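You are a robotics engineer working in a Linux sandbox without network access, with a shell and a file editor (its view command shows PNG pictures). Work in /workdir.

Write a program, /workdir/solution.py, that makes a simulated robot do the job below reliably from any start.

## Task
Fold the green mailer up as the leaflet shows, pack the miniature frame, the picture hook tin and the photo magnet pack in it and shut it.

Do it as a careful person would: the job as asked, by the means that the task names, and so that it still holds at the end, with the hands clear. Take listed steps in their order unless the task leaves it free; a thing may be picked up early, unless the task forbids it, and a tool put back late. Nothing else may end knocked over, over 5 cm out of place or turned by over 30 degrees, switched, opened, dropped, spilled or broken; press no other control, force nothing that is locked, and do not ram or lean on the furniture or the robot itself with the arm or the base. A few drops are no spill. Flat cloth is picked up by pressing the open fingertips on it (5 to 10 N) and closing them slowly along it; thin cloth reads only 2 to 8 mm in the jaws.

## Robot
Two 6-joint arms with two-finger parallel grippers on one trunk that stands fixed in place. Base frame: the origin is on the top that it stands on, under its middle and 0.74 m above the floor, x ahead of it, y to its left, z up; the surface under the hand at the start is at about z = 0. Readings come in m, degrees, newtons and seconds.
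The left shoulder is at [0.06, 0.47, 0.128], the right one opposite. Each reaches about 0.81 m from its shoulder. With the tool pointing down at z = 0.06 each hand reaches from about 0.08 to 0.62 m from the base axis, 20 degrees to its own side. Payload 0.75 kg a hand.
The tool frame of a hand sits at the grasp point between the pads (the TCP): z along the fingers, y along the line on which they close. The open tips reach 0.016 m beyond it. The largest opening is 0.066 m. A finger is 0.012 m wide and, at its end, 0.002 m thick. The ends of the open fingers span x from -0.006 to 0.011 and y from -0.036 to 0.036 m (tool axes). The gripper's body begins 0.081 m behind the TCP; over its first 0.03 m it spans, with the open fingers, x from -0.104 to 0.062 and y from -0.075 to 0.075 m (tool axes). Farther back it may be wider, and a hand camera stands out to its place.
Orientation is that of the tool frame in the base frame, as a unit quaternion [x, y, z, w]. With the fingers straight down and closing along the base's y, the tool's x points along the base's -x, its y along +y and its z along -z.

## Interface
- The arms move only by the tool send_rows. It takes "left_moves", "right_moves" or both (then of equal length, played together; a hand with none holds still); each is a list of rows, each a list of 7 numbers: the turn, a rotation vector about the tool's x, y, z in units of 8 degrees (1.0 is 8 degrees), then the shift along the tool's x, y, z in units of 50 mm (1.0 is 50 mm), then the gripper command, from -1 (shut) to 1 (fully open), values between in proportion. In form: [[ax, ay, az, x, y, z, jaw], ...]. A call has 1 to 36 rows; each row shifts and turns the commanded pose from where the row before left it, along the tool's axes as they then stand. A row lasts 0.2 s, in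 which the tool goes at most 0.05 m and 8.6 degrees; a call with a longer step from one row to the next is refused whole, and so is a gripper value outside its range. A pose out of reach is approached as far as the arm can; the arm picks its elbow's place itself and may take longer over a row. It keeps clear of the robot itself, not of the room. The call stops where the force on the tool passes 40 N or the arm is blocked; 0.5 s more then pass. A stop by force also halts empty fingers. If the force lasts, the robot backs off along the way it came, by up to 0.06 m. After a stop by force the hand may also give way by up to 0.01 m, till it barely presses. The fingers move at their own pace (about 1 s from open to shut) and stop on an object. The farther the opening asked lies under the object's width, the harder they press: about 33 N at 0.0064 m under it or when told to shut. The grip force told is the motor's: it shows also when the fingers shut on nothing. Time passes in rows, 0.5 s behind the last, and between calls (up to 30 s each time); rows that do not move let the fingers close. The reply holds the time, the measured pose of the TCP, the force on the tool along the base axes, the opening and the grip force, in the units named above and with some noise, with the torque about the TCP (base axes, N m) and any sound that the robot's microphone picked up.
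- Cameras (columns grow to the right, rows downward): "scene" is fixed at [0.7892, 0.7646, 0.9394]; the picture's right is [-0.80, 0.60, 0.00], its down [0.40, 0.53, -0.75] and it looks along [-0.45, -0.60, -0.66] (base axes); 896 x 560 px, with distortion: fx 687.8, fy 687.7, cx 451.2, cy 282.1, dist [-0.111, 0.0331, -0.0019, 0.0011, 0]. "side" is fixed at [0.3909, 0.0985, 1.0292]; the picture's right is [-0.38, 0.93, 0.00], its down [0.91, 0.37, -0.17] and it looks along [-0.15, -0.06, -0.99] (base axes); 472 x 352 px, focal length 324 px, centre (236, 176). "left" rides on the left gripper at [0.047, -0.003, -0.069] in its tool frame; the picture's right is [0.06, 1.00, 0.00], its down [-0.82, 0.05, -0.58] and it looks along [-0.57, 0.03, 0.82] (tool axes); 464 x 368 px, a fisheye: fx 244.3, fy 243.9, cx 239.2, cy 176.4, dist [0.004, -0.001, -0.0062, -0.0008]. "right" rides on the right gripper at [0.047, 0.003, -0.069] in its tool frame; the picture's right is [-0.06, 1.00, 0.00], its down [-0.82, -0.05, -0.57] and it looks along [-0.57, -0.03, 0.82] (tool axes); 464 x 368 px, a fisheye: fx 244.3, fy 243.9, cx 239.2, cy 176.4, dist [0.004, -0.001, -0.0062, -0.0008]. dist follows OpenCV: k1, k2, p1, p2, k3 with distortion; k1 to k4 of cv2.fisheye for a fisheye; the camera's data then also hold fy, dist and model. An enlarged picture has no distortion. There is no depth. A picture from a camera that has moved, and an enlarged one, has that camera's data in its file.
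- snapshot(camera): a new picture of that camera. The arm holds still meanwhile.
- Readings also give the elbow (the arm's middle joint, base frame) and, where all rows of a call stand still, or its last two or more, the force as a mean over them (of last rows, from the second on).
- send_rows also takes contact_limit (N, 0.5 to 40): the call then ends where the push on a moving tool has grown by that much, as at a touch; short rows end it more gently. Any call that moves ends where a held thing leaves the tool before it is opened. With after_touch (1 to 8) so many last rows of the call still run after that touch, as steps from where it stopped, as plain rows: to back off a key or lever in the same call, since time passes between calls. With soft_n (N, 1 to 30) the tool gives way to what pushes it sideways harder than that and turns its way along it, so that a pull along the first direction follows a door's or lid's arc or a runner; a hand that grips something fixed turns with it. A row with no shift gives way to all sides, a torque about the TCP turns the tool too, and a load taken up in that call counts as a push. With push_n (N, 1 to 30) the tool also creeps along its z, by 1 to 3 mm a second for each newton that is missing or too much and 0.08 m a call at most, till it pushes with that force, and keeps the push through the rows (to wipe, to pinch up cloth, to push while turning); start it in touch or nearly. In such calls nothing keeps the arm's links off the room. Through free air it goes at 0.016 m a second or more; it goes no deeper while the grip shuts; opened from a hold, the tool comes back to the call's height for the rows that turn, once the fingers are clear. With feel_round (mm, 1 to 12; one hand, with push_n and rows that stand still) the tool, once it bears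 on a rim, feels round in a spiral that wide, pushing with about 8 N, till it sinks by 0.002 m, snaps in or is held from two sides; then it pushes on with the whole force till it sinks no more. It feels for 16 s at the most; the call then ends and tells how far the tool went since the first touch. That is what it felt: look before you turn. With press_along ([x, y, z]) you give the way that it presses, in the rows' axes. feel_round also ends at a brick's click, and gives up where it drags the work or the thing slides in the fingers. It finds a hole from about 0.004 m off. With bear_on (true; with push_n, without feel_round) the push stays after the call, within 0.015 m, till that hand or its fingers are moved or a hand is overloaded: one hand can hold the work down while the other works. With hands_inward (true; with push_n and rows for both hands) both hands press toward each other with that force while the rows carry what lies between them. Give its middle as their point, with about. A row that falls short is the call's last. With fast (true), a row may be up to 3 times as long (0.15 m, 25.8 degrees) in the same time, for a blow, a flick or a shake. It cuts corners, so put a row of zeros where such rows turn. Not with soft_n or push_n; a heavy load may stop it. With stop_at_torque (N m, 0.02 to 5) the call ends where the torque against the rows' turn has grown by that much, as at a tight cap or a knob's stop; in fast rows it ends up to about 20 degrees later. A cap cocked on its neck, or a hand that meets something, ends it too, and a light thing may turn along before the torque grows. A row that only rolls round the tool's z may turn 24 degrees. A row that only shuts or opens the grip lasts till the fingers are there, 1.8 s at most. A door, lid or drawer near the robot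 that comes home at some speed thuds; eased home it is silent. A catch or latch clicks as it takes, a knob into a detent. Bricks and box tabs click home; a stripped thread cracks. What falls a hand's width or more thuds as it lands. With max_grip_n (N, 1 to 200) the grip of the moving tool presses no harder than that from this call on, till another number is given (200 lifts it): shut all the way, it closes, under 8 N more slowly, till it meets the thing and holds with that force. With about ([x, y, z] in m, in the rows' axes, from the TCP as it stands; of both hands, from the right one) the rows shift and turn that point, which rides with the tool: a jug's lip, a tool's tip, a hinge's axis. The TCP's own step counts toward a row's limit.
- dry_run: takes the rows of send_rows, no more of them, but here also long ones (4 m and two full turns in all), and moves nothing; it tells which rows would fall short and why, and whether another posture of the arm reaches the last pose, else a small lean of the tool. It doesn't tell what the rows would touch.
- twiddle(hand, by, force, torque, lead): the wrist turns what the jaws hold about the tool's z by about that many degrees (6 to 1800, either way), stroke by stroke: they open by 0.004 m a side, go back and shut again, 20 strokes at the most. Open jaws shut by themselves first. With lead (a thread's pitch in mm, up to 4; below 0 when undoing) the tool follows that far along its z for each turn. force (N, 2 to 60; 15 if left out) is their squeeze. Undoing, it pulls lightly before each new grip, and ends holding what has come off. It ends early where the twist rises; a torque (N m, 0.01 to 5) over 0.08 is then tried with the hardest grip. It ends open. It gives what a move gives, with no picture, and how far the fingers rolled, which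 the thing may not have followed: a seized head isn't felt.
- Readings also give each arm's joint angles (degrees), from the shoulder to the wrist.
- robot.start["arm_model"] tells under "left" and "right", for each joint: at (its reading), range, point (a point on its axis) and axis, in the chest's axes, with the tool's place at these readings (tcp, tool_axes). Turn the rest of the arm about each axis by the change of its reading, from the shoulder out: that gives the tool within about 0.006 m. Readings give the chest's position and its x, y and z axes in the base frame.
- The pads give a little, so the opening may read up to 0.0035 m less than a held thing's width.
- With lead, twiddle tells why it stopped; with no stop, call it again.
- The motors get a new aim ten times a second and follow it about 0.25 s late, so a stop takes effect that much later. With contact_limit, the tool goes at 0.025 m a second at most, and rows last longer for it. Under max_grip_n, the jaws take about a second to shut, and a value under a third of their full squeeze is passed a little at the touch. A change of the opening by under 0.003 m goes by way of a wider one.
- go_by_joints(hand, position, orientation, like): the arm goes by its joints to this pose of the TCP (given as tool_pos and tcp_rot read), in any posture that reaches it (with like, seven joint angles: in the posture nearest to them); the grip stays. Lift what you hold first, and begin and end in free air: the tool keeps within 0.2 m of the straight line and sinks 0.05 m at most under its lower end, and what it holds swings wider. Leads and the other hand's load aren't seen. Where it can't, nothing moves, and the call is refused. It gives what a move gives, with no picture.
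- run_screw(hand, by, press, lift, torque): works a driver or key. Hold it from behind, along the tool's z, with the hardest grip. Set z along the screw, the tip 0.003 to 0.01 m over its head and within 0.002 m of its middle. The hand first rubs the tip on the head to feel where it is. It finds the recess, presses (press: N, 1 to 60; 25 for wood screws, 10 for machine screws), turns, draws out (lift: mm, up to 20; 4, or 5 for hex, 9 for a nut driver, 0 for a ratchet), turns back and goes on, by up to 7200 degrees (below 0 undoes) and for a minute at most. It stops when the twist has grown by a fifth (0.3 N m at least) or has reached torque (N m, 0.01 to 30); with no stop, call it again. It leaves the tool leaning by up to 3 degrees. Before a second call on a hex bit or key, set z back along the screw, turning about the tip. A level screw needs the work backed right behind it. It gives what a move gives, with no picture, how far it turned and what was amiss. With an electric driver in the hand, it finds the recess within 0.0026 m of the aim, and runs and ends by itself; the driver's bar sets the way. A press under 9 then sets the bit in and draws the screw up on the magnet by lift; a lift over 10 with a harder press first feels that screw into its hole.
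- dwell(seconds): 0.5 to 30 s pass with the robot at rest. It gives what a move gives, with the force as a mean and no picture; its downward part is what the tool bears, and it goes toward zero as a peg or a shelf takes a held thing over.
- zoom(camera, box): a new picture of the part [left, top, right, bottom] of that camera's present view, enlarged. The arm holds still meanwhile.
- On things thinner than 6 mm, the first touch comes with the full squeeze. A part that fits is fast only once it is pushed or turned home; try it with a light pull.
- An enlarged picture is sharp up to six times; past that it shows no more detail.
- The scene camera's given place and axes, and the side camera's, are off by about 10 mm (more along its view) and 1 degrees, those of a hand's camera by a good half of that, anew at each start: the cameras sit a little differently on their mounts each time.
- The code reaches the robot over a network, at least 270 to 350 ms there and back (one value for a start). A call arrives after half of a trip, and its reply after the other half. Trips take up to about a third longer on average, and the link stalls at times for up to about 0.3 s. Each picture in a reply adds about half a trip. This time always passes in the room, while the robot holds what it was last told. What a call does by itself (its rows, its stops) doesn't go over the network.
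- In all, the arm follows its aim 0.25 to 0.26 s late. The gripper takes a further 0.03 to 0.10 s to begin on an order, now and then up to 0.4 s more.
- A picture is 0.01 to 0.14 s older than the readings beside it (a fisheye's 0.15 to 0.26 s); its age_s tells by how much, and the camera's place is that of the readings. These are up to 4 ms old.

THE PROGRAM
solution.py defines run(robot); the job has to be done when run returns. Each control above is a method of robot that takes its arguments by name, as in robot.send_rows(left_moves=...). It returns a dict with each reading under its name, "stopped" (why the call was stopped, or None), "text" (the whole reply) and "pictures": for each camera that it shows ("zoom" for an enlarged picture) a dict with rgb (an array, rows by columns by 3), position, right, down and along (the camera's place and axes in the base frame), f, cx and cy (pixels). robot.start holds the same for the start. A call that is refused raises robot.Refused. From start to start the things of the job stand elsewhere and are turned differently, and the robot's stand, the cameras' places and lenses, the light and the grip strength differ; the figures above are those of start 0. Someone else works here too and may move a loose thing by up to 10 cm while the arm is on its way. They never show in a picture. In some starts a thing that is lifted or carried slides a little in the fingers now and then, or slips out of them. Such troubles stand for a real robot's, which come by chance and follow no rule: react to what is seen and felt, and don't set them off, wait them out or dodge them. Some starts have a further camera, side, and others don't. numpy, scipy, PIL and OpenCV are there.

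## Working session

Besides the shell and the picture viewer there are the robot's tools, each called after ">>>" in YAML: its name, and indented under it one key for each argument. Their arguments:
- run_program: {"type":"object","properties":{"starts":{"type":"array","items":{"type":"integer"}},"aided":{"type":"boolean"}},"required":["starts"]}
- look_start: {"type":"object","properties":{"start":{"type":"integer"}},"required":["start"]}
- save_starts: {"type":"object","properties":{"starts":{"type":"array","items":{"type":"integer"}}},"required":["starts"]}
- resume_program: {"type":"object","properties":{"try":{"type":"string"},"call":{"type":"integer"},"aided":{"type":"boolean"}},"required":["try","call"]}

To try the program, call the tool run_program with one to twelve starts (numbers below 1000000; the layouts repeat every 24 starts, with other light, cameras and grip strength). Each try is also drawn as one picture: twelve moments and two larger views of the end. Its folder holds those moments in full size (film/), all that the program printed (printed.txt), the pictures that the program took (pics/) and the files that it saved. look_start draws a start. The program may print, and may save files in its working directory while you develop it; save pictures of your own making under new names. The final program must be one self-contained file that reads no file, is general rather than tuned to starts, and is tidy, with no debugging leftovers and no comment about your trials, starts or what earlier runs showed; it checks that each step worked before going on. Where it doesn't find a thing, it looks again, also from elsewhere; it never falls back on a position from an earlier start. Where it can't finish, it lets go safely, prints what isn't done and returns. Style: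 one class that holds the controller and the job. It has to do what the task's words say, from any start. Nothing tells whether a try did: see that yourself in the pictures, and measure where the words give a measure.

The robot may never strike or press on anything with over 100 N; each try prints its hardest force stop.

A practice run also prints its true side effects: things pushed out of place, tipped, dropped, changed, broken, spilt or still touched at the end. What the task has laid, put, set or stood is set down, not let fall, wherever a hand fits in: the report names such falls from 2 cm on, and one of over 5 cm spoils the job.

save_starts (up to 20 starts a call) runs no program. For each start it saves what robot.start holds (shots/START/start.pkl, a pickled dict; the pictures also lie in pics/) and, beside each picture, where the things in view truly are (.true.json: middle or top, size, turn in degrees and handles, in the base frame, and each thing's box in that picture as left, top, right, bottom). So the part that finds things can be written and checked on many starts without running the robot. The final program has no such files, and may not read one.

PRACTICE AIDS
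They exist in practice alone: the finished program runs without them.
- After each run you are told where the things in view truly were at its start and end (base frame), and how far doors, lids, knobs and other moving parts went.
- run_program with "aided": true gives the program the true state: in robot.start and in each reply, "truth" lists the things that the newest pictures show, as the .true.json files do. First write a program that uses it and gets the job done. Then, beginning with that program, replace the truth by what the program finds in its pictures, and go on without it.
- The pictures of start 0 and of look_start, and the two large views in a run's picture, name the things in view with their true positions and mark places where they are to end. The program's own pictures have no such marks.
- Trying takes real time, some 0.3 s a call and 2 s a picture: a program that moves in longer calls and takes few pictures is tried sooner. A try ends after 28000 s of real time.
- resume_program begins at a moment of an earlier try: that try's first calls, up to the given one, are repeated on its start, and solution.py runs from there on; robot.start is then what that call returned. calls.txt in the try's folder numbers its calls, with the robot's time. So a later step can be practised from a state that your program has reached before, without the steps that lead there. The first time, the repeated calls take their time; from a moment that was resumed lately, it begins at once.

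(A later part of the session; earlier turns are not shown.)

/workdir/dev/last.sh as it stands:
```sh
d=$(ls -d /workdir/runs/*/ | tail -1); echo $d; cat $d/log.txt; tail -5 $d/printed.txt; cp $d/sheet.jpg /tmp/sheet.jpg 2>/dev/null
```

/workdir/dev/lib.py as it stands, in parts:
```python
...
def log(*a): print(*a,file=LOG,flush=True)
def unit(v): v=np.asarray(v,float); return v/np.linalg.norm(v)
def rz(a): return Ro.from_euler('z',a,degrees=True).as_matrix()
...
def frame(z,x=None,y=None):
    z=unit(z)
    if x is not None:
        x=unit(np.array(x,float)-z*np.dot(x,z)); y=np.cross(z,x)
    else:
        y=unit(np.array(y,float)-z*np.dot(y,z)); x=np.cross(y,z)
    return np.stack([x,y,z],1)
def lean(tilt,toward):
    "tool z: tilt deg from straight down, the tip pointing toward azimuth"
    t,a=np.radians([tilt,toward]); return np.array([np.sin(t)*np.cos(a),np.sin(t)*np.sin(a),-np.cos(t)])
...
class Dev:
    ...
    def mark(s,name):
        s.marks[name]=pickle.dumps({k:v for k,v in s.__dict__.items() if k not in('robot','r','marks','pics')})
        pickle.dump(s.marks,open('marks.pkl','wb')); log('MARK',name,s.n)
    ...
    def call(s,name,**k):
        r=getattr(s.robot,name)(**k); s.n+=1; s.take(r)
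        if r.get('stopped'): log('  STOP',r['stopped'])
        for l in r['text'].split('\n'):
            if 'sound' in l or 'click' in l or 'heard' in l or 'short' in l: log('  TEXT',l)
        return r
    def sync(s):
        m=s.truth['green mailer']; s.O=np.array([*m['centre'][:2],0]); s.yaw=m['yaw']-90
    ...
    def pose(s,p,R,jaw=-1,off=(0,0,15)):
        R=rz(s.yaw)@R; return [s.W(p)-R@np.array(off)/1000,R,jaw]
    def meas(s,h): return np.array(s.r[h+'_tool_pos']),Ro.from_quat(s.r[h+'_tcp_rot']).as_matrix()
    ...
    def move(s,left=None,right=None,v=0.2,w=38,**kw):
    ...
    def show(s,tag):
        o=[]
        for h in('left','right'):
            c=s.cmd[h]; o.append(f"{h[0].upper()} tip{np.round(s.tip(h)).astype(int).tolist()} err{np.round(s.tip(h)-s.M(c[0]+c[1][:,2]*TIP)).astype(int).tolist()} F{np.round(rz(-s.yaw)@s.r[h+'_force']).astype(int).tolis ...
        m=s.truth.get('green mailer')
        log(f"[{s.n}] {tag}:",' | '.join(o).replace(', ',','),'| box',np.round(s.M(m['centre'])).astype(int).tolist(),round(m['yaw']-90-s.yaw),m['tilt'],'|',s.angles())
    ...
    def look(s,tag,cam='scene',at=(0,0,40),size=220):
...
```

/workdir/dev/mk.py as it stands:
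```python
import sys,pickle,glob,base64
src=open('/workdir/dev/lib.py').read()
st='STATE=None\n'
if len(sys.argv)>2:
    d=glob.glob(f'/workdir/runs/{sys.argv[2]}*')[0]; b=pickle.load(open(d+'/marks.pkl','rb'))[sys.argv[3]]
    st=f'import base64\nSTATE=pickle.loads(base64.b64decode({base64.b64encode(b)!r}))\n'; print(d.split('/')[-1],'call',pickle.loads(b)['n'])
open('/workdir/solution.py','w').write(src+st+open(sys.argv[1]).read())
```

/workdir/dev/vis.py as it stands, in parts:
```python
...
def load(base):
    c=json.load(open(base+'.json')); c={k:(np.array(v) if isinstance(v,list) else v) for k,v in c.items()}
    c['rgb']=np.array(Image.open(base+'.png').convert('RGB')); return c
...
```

```bash
bash /workdir/dev/last.sh
```

```text
/workdir/runs/006_start2/
[1] hover: L tip[3,31,19] err[3,1,-1] F[0,-1,2] w0 | R tip[2,-270,23] err[2,0,3] F[1,1,3] w0 | box [0, 0, 2] 0 0 | bw=-0 fw=0 lbe=0 lfe=-0 liw=0 low=-0 lwt=0 rbe=0 rfe=-0 row=-0 rwt=0
   look hover bw=-0 fw=0 lbe=0 lfe=-0 liw=0 low=-0 lwt=0 rbe=0 rfe=-0 row=-0 rwt=0
   look hover bw=-0 fw=0 lbe=0 lfe=-0 liw=0 low=-0 lwt=0 rbe=0 rfe=-0 row=-0 rwt=0
[4] down: L tip[5,28,-1] err[5,-2,9] F[-2,3,19] w0 | R tip[4,-267,1] err[4,-2,5] F[-7,-9,23] w0 | box [1, -4, 2] 0 0 | bw=0 fw=0 lbe=0 lfe=0 liw=0 low=0 lwt=0 rbe=0 rfe=0 row=0 rwt=-0
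MARK down 4
   look down bw=0 fw=0 lbe=0 lfe=0 liw=0 low=0 lwt=0 rbe=0 rfe=0 row=0 rwt=-0
  STOP stopped in row 2 (right hand): the force on the tool passed its limit at 46 N (the readings are from after the stop); the commanded pose is now the measured one
[6] slide -250: L tip[5,27,-1] err[5,-3,9] F[0,1,3] w0 | R tip[4,-267,2] err[4,-17,6] F[0,3,2] w0 | box [1, -4, 2] 0 0 | bw=0 fw=0 lbe=0 lfe=0 liw=0 low=0 lwt=0 rbe=0 rfe=0 row=0 rwt=-0
[7] slide -240: L tip[5,27,-1] err[5,-3,9] F[2,-3,3] w0 | R tip[6,-261,2] err[6,-21,6] F[2,-1,-1] w0 | box [1, -4, 2] 0 0 | bw=0 fw=0 lbe=0 lfe=0 liw=0 low=0 lwt=0 rbe=0 rfe=0 row=0 rwt=-0
[8] slide -232: L tip[5,27,-1] err[5,-3,9] F[1,-3,0] w0 | R tip[5,-250,2] err[5,-18,6] F[2,-1,1] w0 | box [1, -4, 2] 0 0 | bw=0 fw=0 lbe=0 lfe=0 liw=0 low=0 lwt=0 rbe=0 rfe=0 row=0 rwt=-0
[9] slide -224: L tip[5,27,-1] err[5,-3,9] F[1,-1,2] w0 | R tip[8,-246,1] err[8,-22,5] F[0,-6,6] w0 | box [1, -4, 2] 1 0 | bw=-0 fw=0 lbe=0 lfe=-0 liw=-0 low=0 lwt=0 rbe=0 rfe=0 row=0 rwt=-0
   look slid bw=-0 fw=0 lbe=0 lfe=-0 liw=-0 low=-0 lwt=0 rbe=0 rfe=0 row=0 rwt=-0
   look slid bw=0 fw=0 lbe=0 lfe=-0 liw=-0 low=0 lwt=0 rbe=0 rfe=0 row=0 rwt=-0
[12] lift 10: L tip[5,27,-1] err[5,-3,9] F[2,-3,0] w0 | R tip[1,-242,11] err[1,-18,1] F[-1,0,-7] w0 | box [1, 0, 2] 1 0 | bw=-0 fw=0 lbe=0 lfe=-0 liw=-0 low=0 lwt=0 rbe=0 rfe=0 row=0 rwt=-0
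   look lift 10 bw=-0 fw=0 lbe=0 lfe=-0 liw=-0 low=0 lwt=0 rbe=0 rfe=0 row=0 rwt=-0
[14] lift 25: L tip[5,27,-1] err[5,-3,9] F[2,-3,1] w0 | R tip[1,-239,27] err[1,-19,2] F[0,0,-6] w0 | box [1, 0, 2] 1 0 | bw=-0 fw=0 lbe=0 lfe=-0 liw=-0 low=0 lwt=0 rbe=0 rfe=0 row=0 rwt=-0
   look lift 25 bw=-0 fw=0 lbe=0 lfe=-0 liw=-0 low=0 lwt=0 rbe=0 rfe=0 row=0 rwt=-0
[16] lift 45: L tip[5,27,-1] err[5,-3,9] F[1,-2,1] w0 | R tip[1,-231,47] err[1,-19,2] F[1,0,-7] w0 | box [1, 0, 2] 1 0 | bw=-0 fw=0 lbe=0 lfe=-0 liw=-0 low=0 lwt=0 rbe=0 rfe=0 row=0 rwt=-0
   look lift 45 bw=-0 fw=0 lbe=0 lfe=-0 liw=-0 low=0 lwt=0 rbe=0 rfe=0 row=0 rwt=-0
[18] lift 70: L tip[5,27,-1] err[5,-3,9] F[1,-2,0] w0 | R tip[0,-214,71] err[0,-19,1] F[0,0,-6] w0 | box [1, 0, 2] 1 0 | bw=-0 fw=0 lbe=0 lfe=-0 liw=-0 low=0 lwt=0 rbe=0 rfe=0 row=0 rwt=-0
   look lift 70 bw=-0 fw=0 lbe=0 lfe=-0 liw=-0 low=0 lwt=0 rbe=0 rfe=0 row=0 rwt=-0
[20] off: L tip[5,27,-1] err[5,-3,9] F[0,-3,1] w0 | R tip[-2,-275,91] err[-2,-15,1] F[1,0,-5] w0 | box [1, 0, 2] 1 0 | bw=-0 fw=0 lbe=0 lfe=-0 liw=-0 low=0 lwt=0 rbe=0 rfe=0 row=0 rwt=-0
   look off bw=-0 fw=0 lbe=0 lfe=-0 liw=-0 low=0 lwt=0 rbe=0 rfe=0 row=0 rwt=-0
```

View /tmp/sheet.jpg

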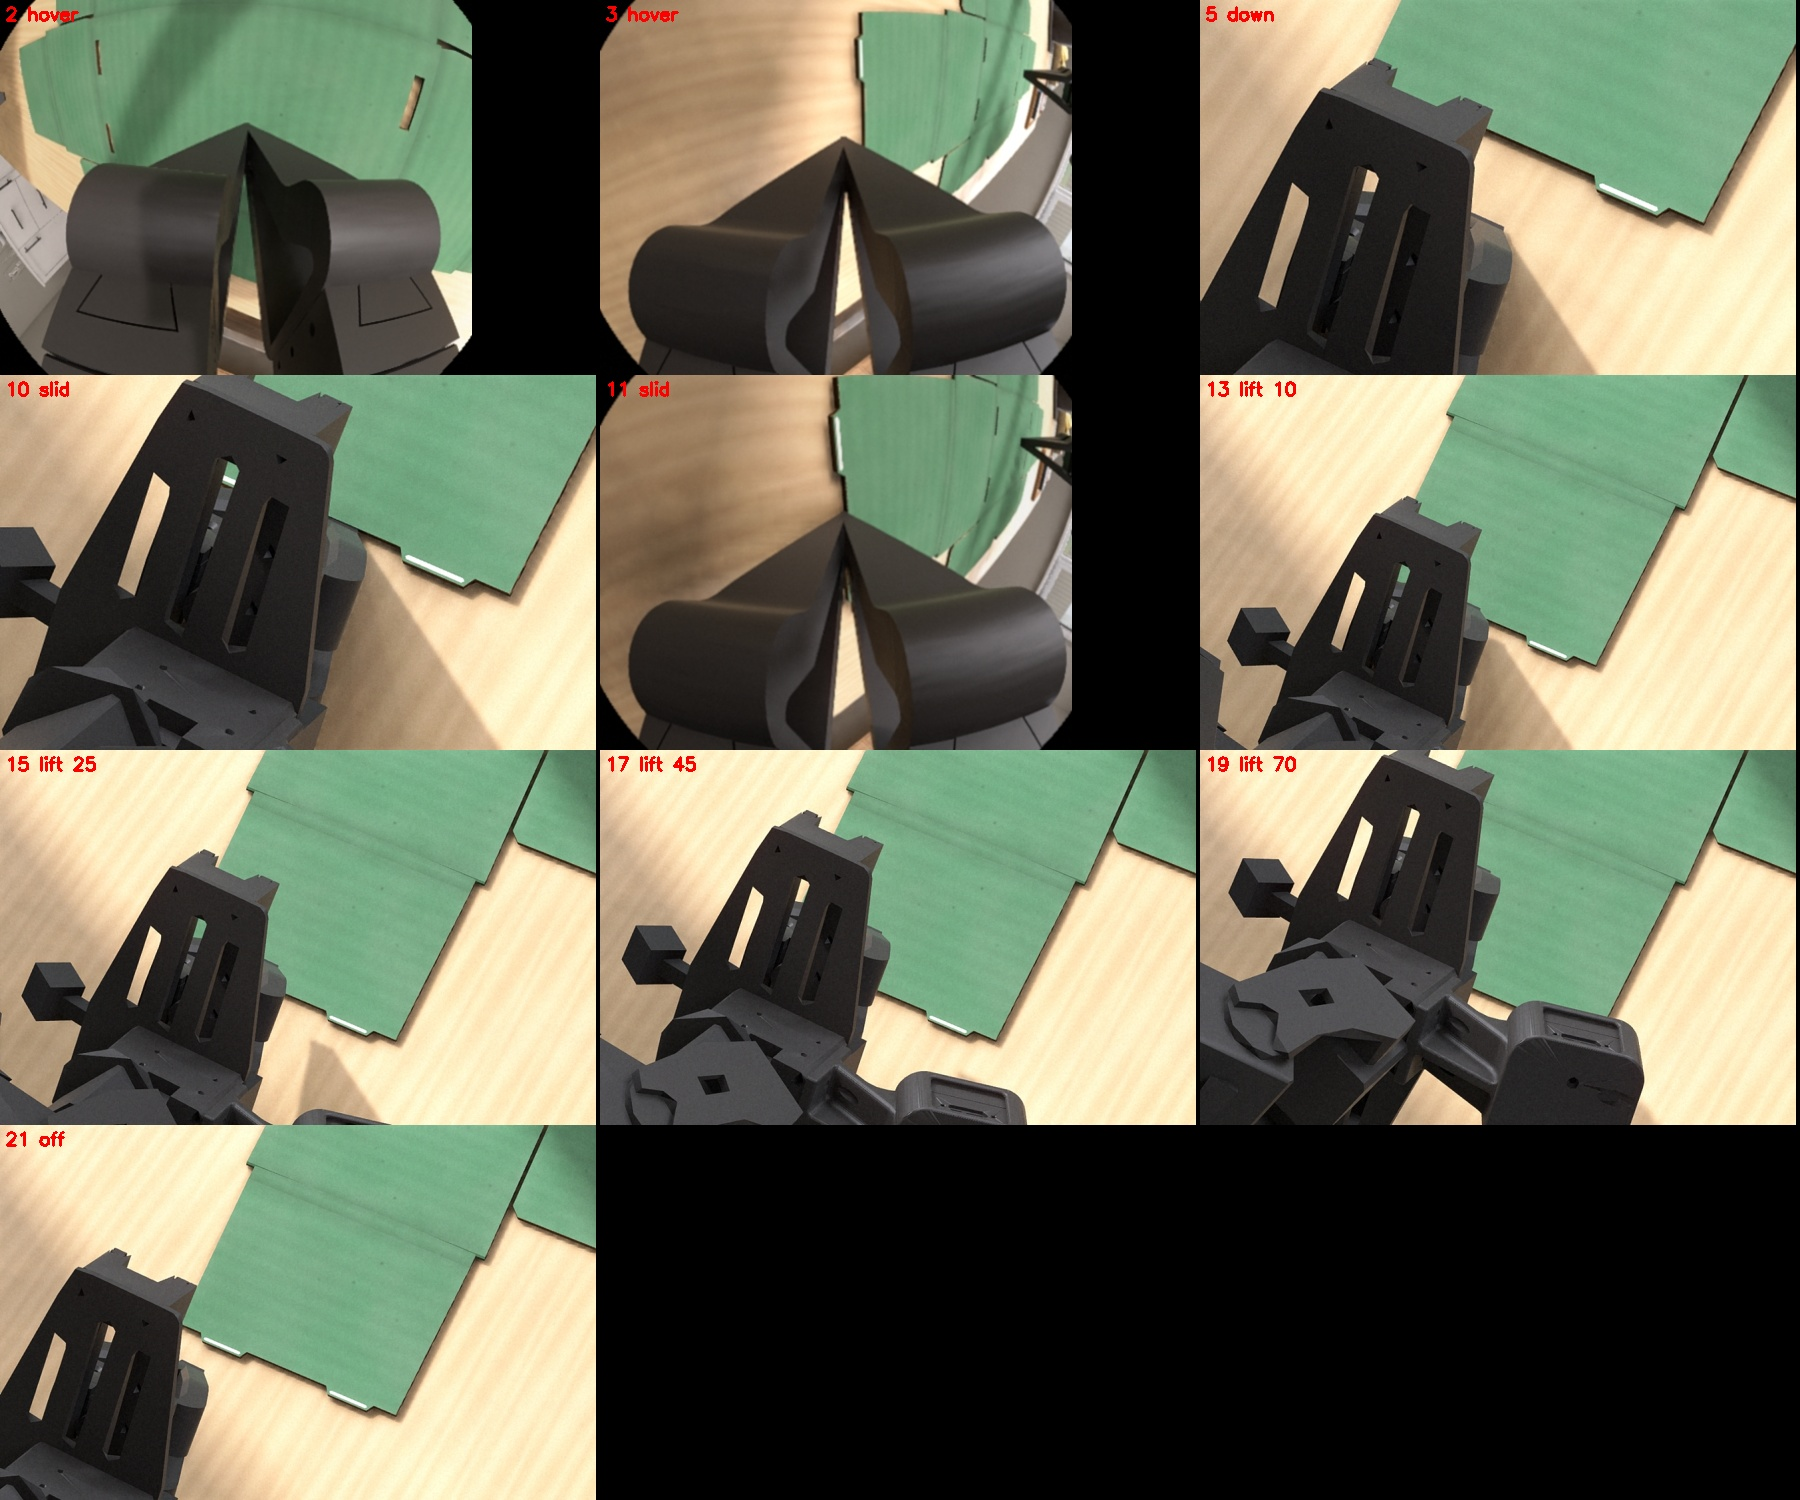

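```bash
cd /workdir; cat >> dev/lib.py <<'E'
    def touch(s,h,d,dist,lim=3):
        "straight guarded move, d in the mailer frame"
        d=rz(s.yaw)@unit(d); p,R,j=s.cmd[h]; k=int(np.ceil(dist/5)); lag=(p-s.meas(h)[0])@d
        r=s.call('send_rows',**{h+'_moves':[[0,0,0,*map(float,R.T@d*dist/k/50),float(j)]]*k},contact_limit=lim)
        s.cmd[h][0]=p+d*((s.meas(h)[0]-p)@d if r['stopped'] else dist/1000); return bool(r['stopped'])
    def rel(s,h,d,jaw=None,R=None):
        p,R0,j=s.cmd[h]; return [p+rz(s.yaw)@np.array(d)/1000,R0,j if jaw is None else jaw]
def ik(h,p,R,flip=False):
    sg=1 if h=='left' else -1; S=np.array([0.06,0.47*sg,0.128]); Wc=p-0.2*R[:,2]-S
    az=np.arctan2(Wc[1],Wc[0]); r=np.hypot(*Wc[:2]); D=np.linalg.norm(Wc); a,b=0.3059,0.3
    if D>a+b: return None
    up=np.arctan2(r,Wc[2])-np.arccos((a*a+D*D-b*b)/(2*a*D)); fo=np.arctan2(r-a*np.sin(up),Wc[2]-a*np.cos(up))
    F=rz(np.degrees(az))@Ro.from_euler('y',fo).as_matrix()
    e=Ro.from_matrix(F.T@R).as_euler('ZYZ',degrees=True)
    if flip: e=np.array([(e[0]+360)%360-180,-e[1],(e[2]+360)%360-180])
    q2=np.degrees(up)-11.3
    return np.array([-sg*np.degrees(az),q2,np.degrees(fo)-q2,sg*-e[0],e[1],sg*-e[2]])
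E
python3 - <<'E'
import os; os.chdir('/tmp')
exec(open('/workdir/dev/lib.py').read())
s=pickle.load(open('/workdir/shots/0/start.pkl','rb'))
for h in('left','right'):
    print(ik(h,np.array(s[h+'_tool_pos']),Ro.from_quat(s[h+'_tcp_rot']).as_matrix()).round(1),s[h+'_joint angles'])
R=rz(4)@frame(lean(60,-90),x=(-1,0,0)); print(ik('left',np.array([0.224,0.19,0.04]),R))
E
cat > dev/e2.py <<'E'
def run(robot):
    s=Dev(robot); s.sync()
    Rl=frame(lean(58,-90),x=(-1,0,0)); Rr=frame(lean(15,90),x=(-1,0,0)); off=(0,34,15)
    s.move(left=[s.pose((0,262,150),Rl,1,off),s.pose((0,262,20),Rl,1,off)],right=[s.pose((0,-30,150),Rr),s.pose((0,-30,20),Rr)]); s.show('hover')
    log(s.r['left_joint angles'],ik('left',*s.meas('left')).round(1))
    s.touch('right',(0,0,-1),30); s.move(right=[s.rel('right',(0,0,-7))],v=0.05); s.show('hold')
    s.touch('left',(0,0,-1),30); s.show('down'); s.mark('down')
    s.look('down','left')
    for i in range(7):
        s.move(left=[s.rel('left',(0,-5,0))],v=0.05); s.show(f'slide {i}')
    s.look('slid',at=(0,240,10),size=80); s.look('slid','left')
    for y,z in((0,10),(-4,15),(-8,20),(-17,25)):
        s.move(left=[s.rel('left',(0,y,z))],v=0.05); s.show(f'lift {z}')
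        s.look(f'lift {z}',at=(0,200,10),size=130)
    s.move(left=[s.rel('left',(0,60,20))]); s.show('off')
    s.look('off',at=(0,200,10),size=130)
E
python3 dev/mk.py dev/e2.py
```

```text
[27.8 -9.6 95.8 -0.  94.4 27.6] [27.9, -9.5, 0.0, 95.8, -0.1, 94.5, 27.6]
[ 5.620e+01  3.960e+01  3.410e+01 -1.000e-01  1.072e+02  5.590e+01] [56.2, 39.8, 0.0, 33.9, 0.0, 107.3, 55.9]
[ 35.21274117   4.63581829 155.49662788 117.20980003  48.98113312
 -69.57411524]
```

>>> run_program:
  starts: [2]
  aided: true

```text
start 2: the program ran to its end; ended at 26 s after 24 calls; force stops 0; side effects: gift mailer is still touched; picture: runs/007_start2/film.png
truly, at the start (base frame, m): green mailer middle [0.241, -0.077, 0.002], turned 94.0 degrees; miniature frame middle [0.311, 0.467, 0.013], turned -179.0 degrees; green mailer inside top [0.237, -0.077, 0.003], turned 94.0 degrees; picture hook tin middle [0.312, 0.382, 0.013], turned -179.0 degrees; photo magnet pack middle [0.313, 0.297, 0.013], turned -179.0 degrees; green mailer left inner wall middle [0.257, -0.282, 0.002], turned to 0.0 degrees (shut 90.0, open 0.0); gift tray middle [0.312, 0.382, 0.006], turned -179.0 degrees; green mailer left wall top middle [0.254, -0.244, 0.002], turned to 0.0 degrees (shut 90.0, open 0.0); green mailer left front ear middle [0.34, -0.185, 0.002], turned to -0.0 degrees (shut 90.0, open 0.0); green mailer left outer wall middle [0.251, -0.206, 0.002], turned to -0.0 degrees (shut 90.0, open 0.0); green mailer left back ear middle [0.159, -0.199, 0.002], turned to 0.0 degrees (shut 90.0, open 0.0)
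truly, at the end (base frame, m): green mailer middle [0.241, -0.076, 0.002], turned 94.0 degrees; miniature frame middle [0.311, 0.467, 0.013], turned -179.0 degrees; green mailer inside top [0.237, -0.076, 0.003], turned 94.0 degrees; picture hook tin middle [0.312, 0.382, 0.013], turned -179.0 degrees; photo magnet pack middle [0.313, 0.297, 0.013], turned -179.0 degrees; green mailer left outer wall middle [0.251, -0.204, 0.002], turned to 0.0 degrees (shut 90.0, open 0.0); green mailer front wall middle [0.332, -0.069, 0.002], turned to 0.0 degrees (shut 90.0, open 0.0); green mailer back wall middle [0.149, -0.083, 0.002], turned to 0.0 degrees (shut 90.0, open 0.0); green mailer left front ear middle [0.34, -0.184, 0.002], turned to 0.0 degrees (shut 90.0, open 0.0); green mailer left back ear middle [0.159, -0.198, 0.002], turned to 0.0 degrees (shut 90.0, open 0.0); green mailer left wall top middle [0.254, -0.243, 0.002], turned to -0.0 degrees (shut 90.0, open 0.0); green mailer right inner wall middle [0.225, 0.13, 0.002], turned to -0.0 degrees (shut 90.0, open 0.0); green mailer right outer wall middle [0.231, 0.053, 0.002], turned to 0.0 degrees (shut 90.0, open 0.0); green mailer right wall top middle [0.228, 0.092, 0.002], turned to -0.0 degrees (shut 90.0, open 0.0); green mailer left inner wall middle [0.257, -0.281, 0.002], turned to -0.0 degrees (shut 90.0, open 0.0); green mailer right front ear middle [0.322, 0.046, 0.002], turned to -0.0 degrees (shut 90.0, open 0.0)
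truly, parts that move: green mailer left inner wall turns from 90 (shut) to 0 (open) degrees: 0 at the start, 0 to 0 on the way, -0 at the end; green mailer left wall top turns from 90 (shut) to 0 (open) degrees: 0 at the start, 0 to 0 on the way, -0 at the end; green mailer left front ear turns from 90 (shut) to 0 (open) degrees: -0 at the start, -0 to -0 on the way, 0 at the end; green mailer left outer wall turns from 90 (shut) to 0 (open) degrees: -0 at the start, -0 to -0 on the way, 0 at the end; green mailer left back ear turns from 90 (shut) to 0 (open) degrees: 0 at the start, 0 to 0 on the way, 0 at the end; green mailer right inner wall turns from 90 (shut) to 0 (open) degrees: 0 at the start, 0 to 0 on the way, -0 at the end; green mailer front wall turns from 90 (shut) to 0 (open) degrees: 0 at the start, 0 to 0 on the way, 0 at the end; green mailer back wall turns from 90 (shut) to 0 (open) degrees: -0 at the start, -0 to -0 on the way, 0 at the end
```

```bash
bash /workdir/dev/last.sh | sed -E 's/ [a-z]+=-?0\b//g'
```

```text
/workdir/runs/007_start2/
[1] hover: L tip[3,245,50] err[3,1,1] F[0,-1,2] w66 | R tip[2,-32,21] err[2,-2,1] F[0,2,3] w0 | box [0, 0, 2] 0 0 |
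[38.5, -1.0, 0.0, 152.8, 112.1, 42.0, -59.8] [ 38.5  -1.2 153.  112.2  41.9 -59.9]
  STOP stopped in row 6 (right hand): the force on the tool changed by as much as was asked; the commanded pose now lies on the row's line, as far along as the tool got
[3] hold: L tip[3,244,49] err[3,0,0] F[1,1,2] w66 | R tip[3,-31,3] err[3,-1,7] F[1,0,10] w0 | box [0, 1, 2] 0 0 |
  STOP stopped in row 3 (left hand): the force on the tool changed by as much as was asked; the commanded pose now lies on the row's line, as far along as the tool got
[4] down: L tip[2,245,45] err[2,1,0] F[3,-2,-6] w66 | R tip[3,-31,3] err[3,-1,7] F[1,0,4] w0 | box [0, 1, 2] 0 0 |
MARK down 4
   look down
[6] slide 0: L tip[2,241,47] err[2,2,1] F[-2,3,0] w66 | R tip[3,-30,3] err[3,0,7] F[1,0,3] w0 | box [0, 1, 2] 0 0 |
[7] slide 1: L tip[2,236,48] err[2,3,2] F[-3,4,3] w66 | R tip[3,-30,3] err[3,0,7] F[1,2,2] w0 | box [0, 1, 2] 0 0 |
[8] slide 2: L tip[2,232,47] err[2,3,2] F[-2,5,2] w66 | R tip[3,-30,3] err[3,0,7] F[1,1,2] w0 | box [0, 1, 2] 0 0 |
[9] slide 3: L tip[2,228,47] err[2,4,2] F[-3,3,2] w66 | R tip[3,-30,3] err[3,0,7] F[0,1,2] w0 | box [0, 1, 2] 0 0 |
[10] slide 4: L tip[2,222,48] err[2,3,3] F[-2,5,2] w66 | R tip[3,-30,3] err[3,0,7] F[1,2,1] w0 | box [0, 1, 2] 0 0 |
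[11] slide 5: L tip[2,217,47] err[2,3,2] F[-2,4,2] w66 | R tip[3,-30,3] err[3,0,7] F[0,1,1] w0 | box [0, 1, 2] 0 0 |
[12] slide 6: L tip[2,212,47] err[2,3,2] F[-3,4,3] w66 | R tip[3,-30,3] err[3,0,7] F[0,1,1] w0 | box [0, 1, 2] 0 0 |
   look slid
   look slid
[15] lift 10: L tip[1,213,51] err[1,4,-4] F[1,0,-6] w66 | R tip[3,-30,3] err[3,0,7] F[0,0,2] w0 | box [0, 1, 2] 0 0 |
   look lift 10
[17] lift 15: L tip[2,209,66] err[2,4,-4] F[1,0,-6] w66 | R tip[3,-30,3] err[3,0,7] F[1,1,1] w0 | box [0, 1, 2] 0 0 |
   look lift 15
[19] lift 20: L tip[1,201,86] err[1,4,-4] F[1,-1,-5] w66 | R tip[3,-30,3] err[3,0,7] F[1,1,0] w0 | box [0, 1, 2] 0 0 |
   look lift 20
[21] lift 25: L tip[1,183,109] err[1,3,-6] F[2,0,-6] w66 | R tip[3,-30,3] err[3,0,7] F[1,-1,1] w0 | box [0, 1, 2] 0 0 |
   look lift 25
[23] off: L tip[3,237,135] err[3,-3,-1] F[4,-6,-3] w66 | R tip[3,-30,3] err[3,0,7] F[0,0,0] w0 | box [0, 1, 2] 0 0 |
   look off
```

View /tmp/sheet.jpg

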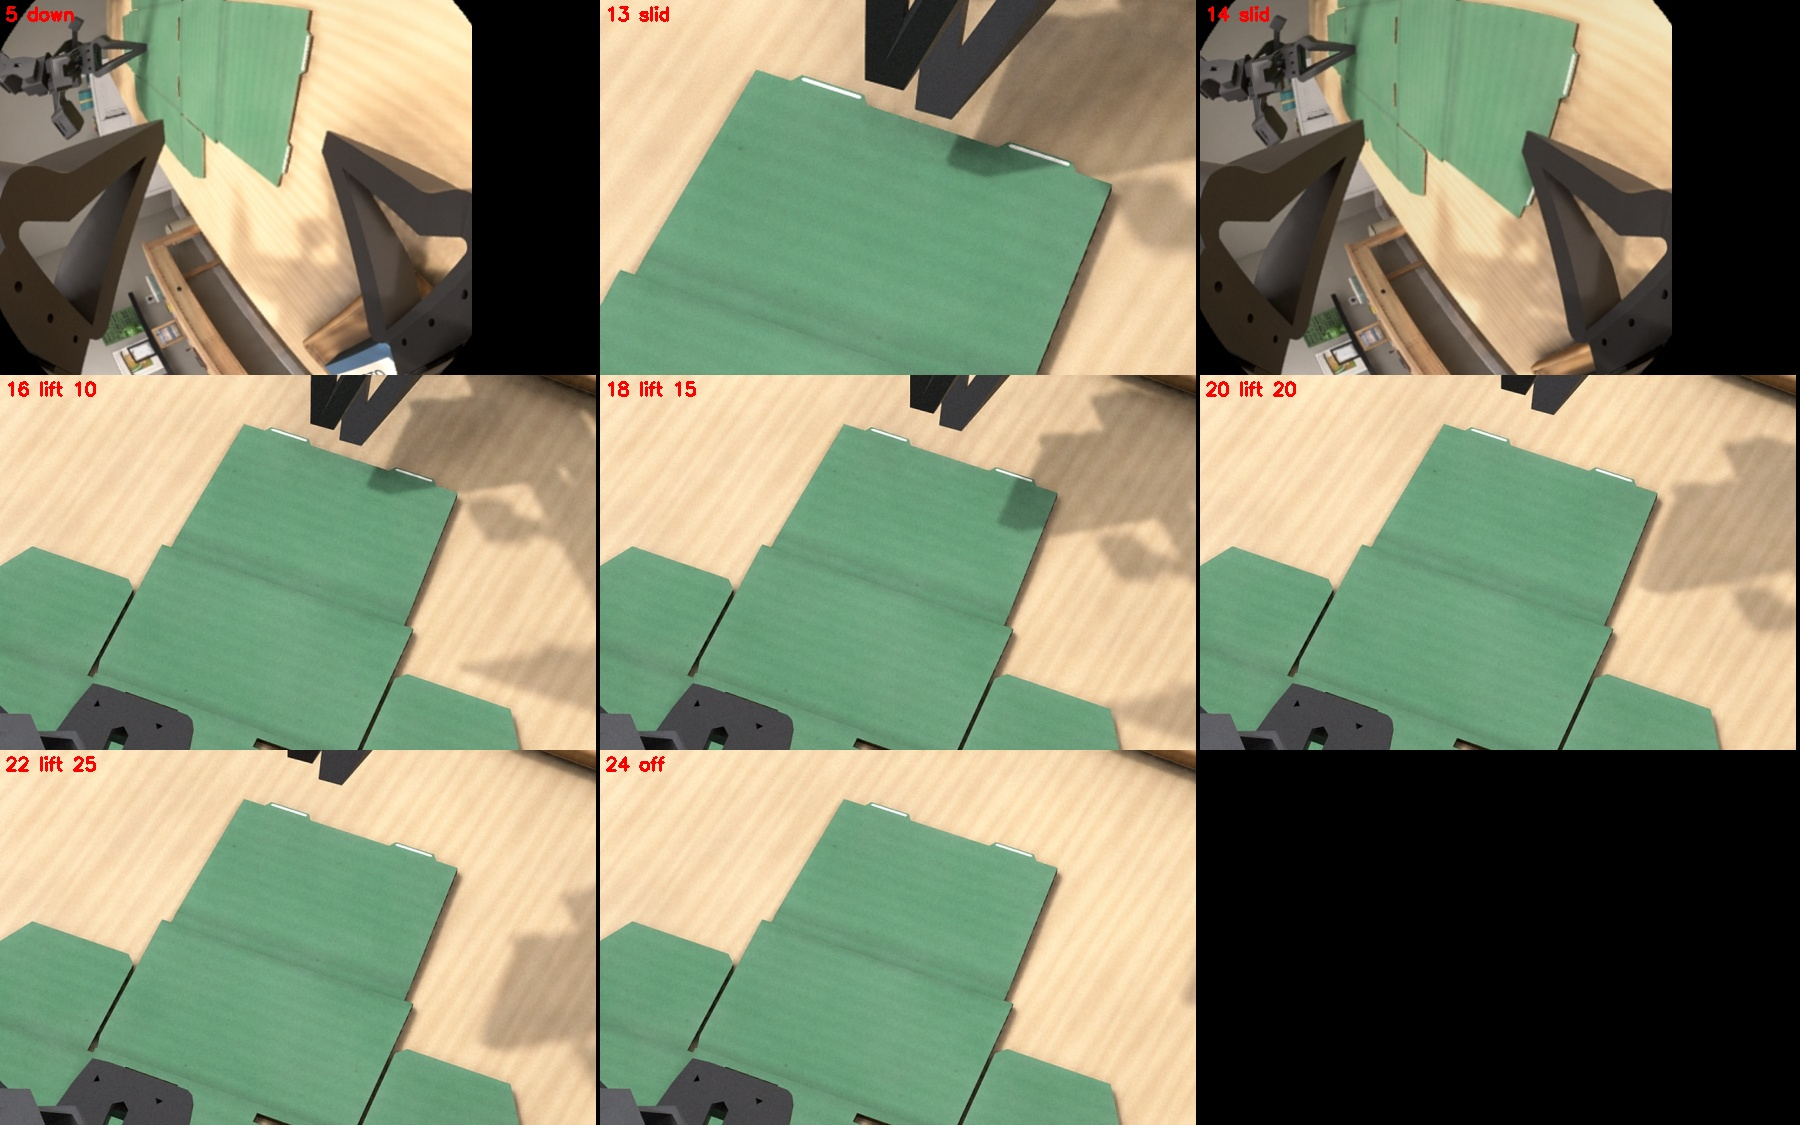

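```bash
cd /workdir; sed -i 's/def touch(s,h,d,dist,lim=3)/def touch(s,h,d,dist,lim=7)/; s/if r.get(.stopped.): log(.  STOP.,r\[.stopped.\])/if r.get("stopped") and "as was asked" not in r["stopped"]: log("  STOP",r["stopped"])/; s/if .now. in t)/if abs(t.get("now",0))>=0.5)/' dev/lib.py; sed -i 's/lean(58/lean(52/; s/s.touch(.left.,(0,0,-1),30); /s.touch("left",(0,0,-1),30); s.move(left=[s.rel("left",(0,0,-2))],v=0.05); /; s/for i in range(7)/for i in range(8)/' dev/e2.py; python3 dev/mk.py dev/e2.py
```

```text
(no output)
```

>>> run_program:
  starts: [2]
  aided: true

```text
start 2: the program ran to its end; ended at 29 s after 26 calls; force stops 0; side effects: gift mailer is still touched; picture: runs/008_start2/film.png
truly, at the start (base frame, m): green mailer middle [0.241, -0.077, 0.002], turned 94.0 degrees; miniature frame middle [0.311, 0.467, 0.013], turned -179.0 degrees; green mailer inside top [0.237, -0.077, 0.003], turned 94.0 degrees; picture hook tin middle [0.312, 0.382, 0.013], turned -179.0 degrees; photo magnet pack middle [0.313, 0.297, 0.013], turned -179.0 degrees; green mailer left inner wall middle [0.257, -0.282, 0.002], turned to 0.0 degrees (shut 90.0, open 0.0); gift tray middle [0.312, 0.382, 0.006], turned -179.0 degrees; green mailer left wall top middle [0.254, -0.244, 0.002], turned to 0.0 degrees (shut 90.0, open 0.0); green mailer left front ear middle [0.34, -0.185, 0.002], turned to -0.0 degrees (shut 90.0, open 0.0); green mailer left outer wall middle [0.251, -0.206, 0.002], turned to -0.0 degrees (shut 90.0, open 0.0); green mailer left back ear middle [0.159, -0.199, 0.002], turned to 0.0 degrees (shut 90.0, open 0.0)
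truly, at the end (base frame, m): green mailer middle [0.243, -0.09, 0.002], turned 94.0 degrees; miniature frame middle [0.311, 0.467, 0.013], turned -179.0 degrees; green mailer inside top [0.239, -0.09, 0.003], turned 94.0 degrees; picture hook tin middle [0.312, 0.382, 0.013], turned -179.0 degrees; photo magnet pack middle [0.313, 0.297, 0.013], turned -179.0 degrees; green mailer front wall middle [0.335, -0.083, 0.002], turned to 0.0 degrees (shut 90.0, open 0.0); green mailer back wall middle [0.151, -0.097, 0.002], turned to -0.0 degrees (shut 90.0, open 0.0); green mailer left outer wall middle [0.253, -0.219, 0.002], turned to 0.0 degrees (shut 90.0, open 0.0); green mailer left front ear middle [0.342, -0.198, 0.002], turned to 0.0 degrees (shut 90.0, open 0.0); green mailer left back ear middle [0.162, -0.212, 0.002], turned to 0.0 degrees (shut 90.0, open 0.0); green mailer right inner wall middle [0.227, 0.115, 0.002], turned to 0.2 degrees (shut 90.0, open 0.0); green mailer right outer wall middle [0.233, 0.039, 0.002], turned to 0.1 degrees (shut 90.0, open 0.0); green mailer left wall top middle [0.256, -0.257, 0.002], turned to 0.0 degrees (shut 90.0, open 0.0); green mailer right wall top middle [0.23, 0.077, 0.002], turned to -0.0 degrees (shut 90.0, open 0.0); green mailer right front ear middle [0.325, 0.032, 0.002], turned to 0.0 degrees (shut 90.0, open 0.0); green mailer right back ear middle [0.144, 0.018, 0.002], turned to 0.0 degrees (shut 90.0, open 0.0)
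truly, parts that move: green mailer left inner wall turns from 90 (shut) to 0 (open) degrees: 0 at the start, 0 to 0 on the way, -0 at the end; green mailer left wall top turns from 90 (shut) to 0 (open) degrees: 0 at the start, 0 to 0 on the way, 0 at the end; green mailer left front ear turns from 90 (shut) to 0 (open) degrees: -0 at the start, -0 to -0 on the way, 0 at the end; green mailer left outer wall turns from 90 (shut) to 0 (open) degrees: -0 at the start, -0 to -0 on the way, 0 at the end; green mailer left back ear turns from 90 (shut) to 0 (open) degrees: 0 at the start, 0 to 0 on the way, 0 at the end; green mailer right inner wall turns from 90 (shut) to 0 (open) degrees: 0 at the start, 0 to 8.1 on the way, 0.2 at the end; green mailer front wall turns from 90 (shut) to 0 (open) degrees: 0 at the start, 0 to 0.1 on the way, 0 at the end; green mailer right wall top turns from 90 (shut) to 0 (open) degrees: 0 at the start, 0 to 8.5 on the way, -0 at the end
```

```bash
bash /workdir/dev/last.sh
```

```text
/workdir/runs/008_start2/
[1] hover: L tip[2,242,48] err[2,1,1] F[0,-1,2] w66 | R tip[2,-32,21] err[2,-2,1] F[0,2,3] w0 | box [0, 0, 2] 0 0 | 
[41.8, -3.5, 0.0, 150.0, 103.0, 34.0, -47.9] [ 41.8  -3.7 150.1 103.1  34.  -47.8]
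[3] hold: L tip[3,242,47] err[3,1,0] F[1,-1,-1] w66 | R tip[6,-28,3] err[6,2,7] F[0,-1,6] w0 | box [1, 3, 2] 1 0 | 
[5] down: L tip[6,241,33] err[6,0,2] F[1,1,6] w66 | R tip[6,-28,3] err[6,2,7] F[0,0,3] w0 | box [1, 3, 2] 1 0 | 
MARK down 5
   look down 
[7] slide 0: L tip[6,240,33] err[6,4,2] F[-2,10,8] w66 | R tip[6,-28,3] err[6,2,7] F[1,2,2] w0 | box [1, 3, 2] 1 0 | 
[8] slide 1: L tip[7,236,33] err[7,5,2] F[-4,21,21] w65 | R tip[6,-28,3] err[6,2,7] F[1,0,2] w0 | box [1, 4, 2] 1 0 | 
[9] slide 2: L tip[8,232,33] err[8,6,2] F[-4,16,16] w66 | R tip[6,-28,3] err[6,2,7] F[1,0,2] w0 | box [1, 4, 2] 1 0 | 
[10] slide 3: L tip[8,227,33] err[8,6,2] F[-5,17,13] w66 | R tip[6,-28,3] err[6,2,7] F[1,1,1] w0 | box [1, 4, 2] 1 0 | 
[11] slide 4: L tip[9,222,33] err[9,6,2] F[-3,13,11] w66 | R tip[6,-28,3] err[6,2,7] F[1,1,1] w0 | box [1, 4, 2] 1 0 | 
[12] slide 5: L tip[8,217,33] err[8,6,2] F[-2,17,15] w66 | R tip[6,-28,3] err[6,2,7] F[0,0,1] w0 | box [1, 4, 2] 1 0 | 
[13] slide 6: L tip[9,213,33] err[9,7,2] F[-5,20,16] w66 | R tip[7,-28,3] err[7,2,7] F[0,-2,4] w0 | box [2, 1, 2] 0 0 | 
[14] slide 7: L tip[10,208,33] err[10,7,2] F[-4,18,15] w66 | R tip[7,-28,3] err[7,2,7] F[0,-3,4] w0 | box [2, -4, 2] 0 0 | 
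   look slid 
   look slid 
[17] lift 10: L tip[4,205,34] err[4,4,-7] F[1,0,-6] w66 | R tip[7,-28,4] err[7,2,8] F[0,0,1] w0 | box [2, -7, 2] 1 0 | row=0
   look lift 10 row=0
[19] lift 15: L tip[4,204,47] err[4,6,-9] F[0,1,-7] w66 | R tip[7,-28,4] err[7,2,8] F[1,1,1] w0 | box [1, -8, 2] 1 0 | riw=3 row=3 rwt=3
   look lift 15 riw=3 row=3 rwt=3
[21] lift 20: L tip[4,195,67] err[4,6,-9] F[2,2,-5] w66 | R tip[7,-28,4] err[7,2,8] F[0,-1,2] w0 | box [1, -13, 2] 0 0 | riw=8 row=6 rwt=8
   look lift 20 
[23] lift 25: L tip[2,176,92] err[2,4,-9] F[2,-1,-5] w66 | R tip[7,-28,4] err[7,2,8] F[1,-1,1] w0 | box [1, -13, 2] 0 0 | 
   look lift 25 
[25] off: L tip[3,229,120] err[3,-3,-1] F[4,-5,-1] w66 | R tip[7,-28,4] err[7,2,8] F[1,-1,2] w0 | box [1, -13, 2] 0 0 | 
   look off 
```

View /tmp/sheet.jpg

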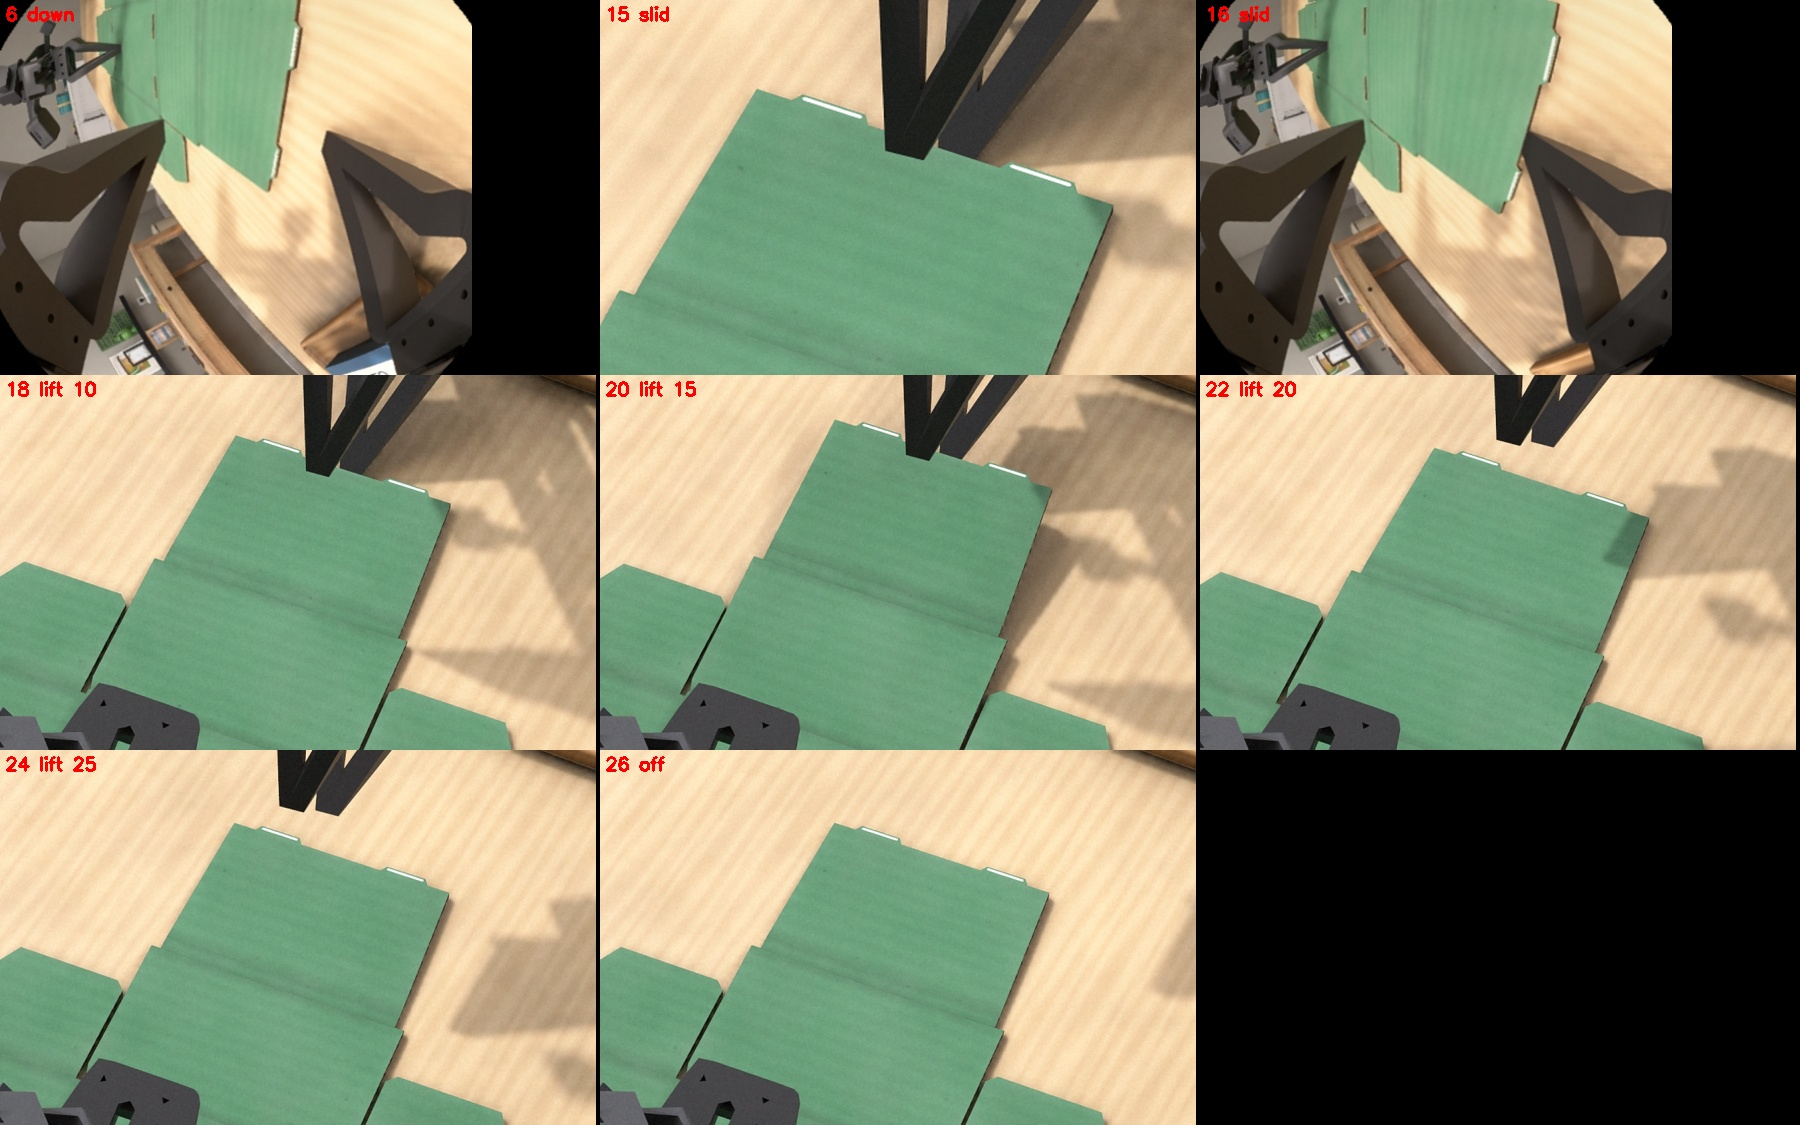

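```bash
cd /workdir; cat >> dev/lib.py <<'E'
def arc(hinge,dirv,r,a):
    "point at radius r, angle a over the flat direction dirv"
    a=np.radians(a); return np.array(hinge,float)+r*(np.cos(a)*np.array(dirv,float)+np.sin(a)*np.array([0,0,1.]))
def _bear(s,h,n=12,d=(0,0,-1)):
    p,R,j=s.cmd[h]
    r=s.call('send_rows',**{h+'_moves':[[0,0,0,0,0,0,float(j)]]*8},push_n=n,bear_on=True,press_along=[float(x) for x in R.T@rz(s.yaw)@np.array(d)])
    log('  bear:',r['text'].split('\n')[-1])
Dev.bear=_bear
E
cat > dev/e3.py <<'E'
def run(robot):
    s=Dev(robot); s.sync()
    Rl=frame(lean(15,-90),x=(-1,0,0)); Rr=frame(lean(35,90),x=(-1,0,0))
    s.move(left=[s.pose((148,40,150),Rl),s.pose((148,40,12),Rl)],right=[s.pose((-10,-30,150),Rr),s.pose((-10,-30,8),Rr)]); s.show('hover')
    s.bear('right',15); s.show('hold')
    s.move(left=[s.pose((148,40,-3),Rl)],v=0.05); s.show('down'); s.mark('down')
    s.move(left=[s.pose((135,40,-3),Rl)],v=0.05); s.show('slide')
    s.move(left=[s.pose((124,40,-3),Rl)],v=0.05); s.show('slide')
    s.look('slid',at=(120,40,10),size=80)
    H=(56.5,40,1.5); off=np.array([6,0,-1])
    for a0,a1 in((0,20),(20,45),(45,70),(70,95)):
        s.move(left=[s.pose(arc(H,(1,0,0),64,a)+off,Rl) for a in np.arange(a0+5,a1+1,5)],v=0.06); s.show(f'lift {a1}')
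        s.look(f'lift {a1}',at=(80,0,30),size=150)
    s.mark('up')
    s.move(left=[s.rel('left',(0,0,50))]); s.show('off')
    for t in(1,3,8):
        s.call('dwell',seconds=t); s.show('wait')
    s.look('off',at=(80,0,30),size=150)
E
python3 dev/mk.py dev/e3.py
```

```text
(no output)
```

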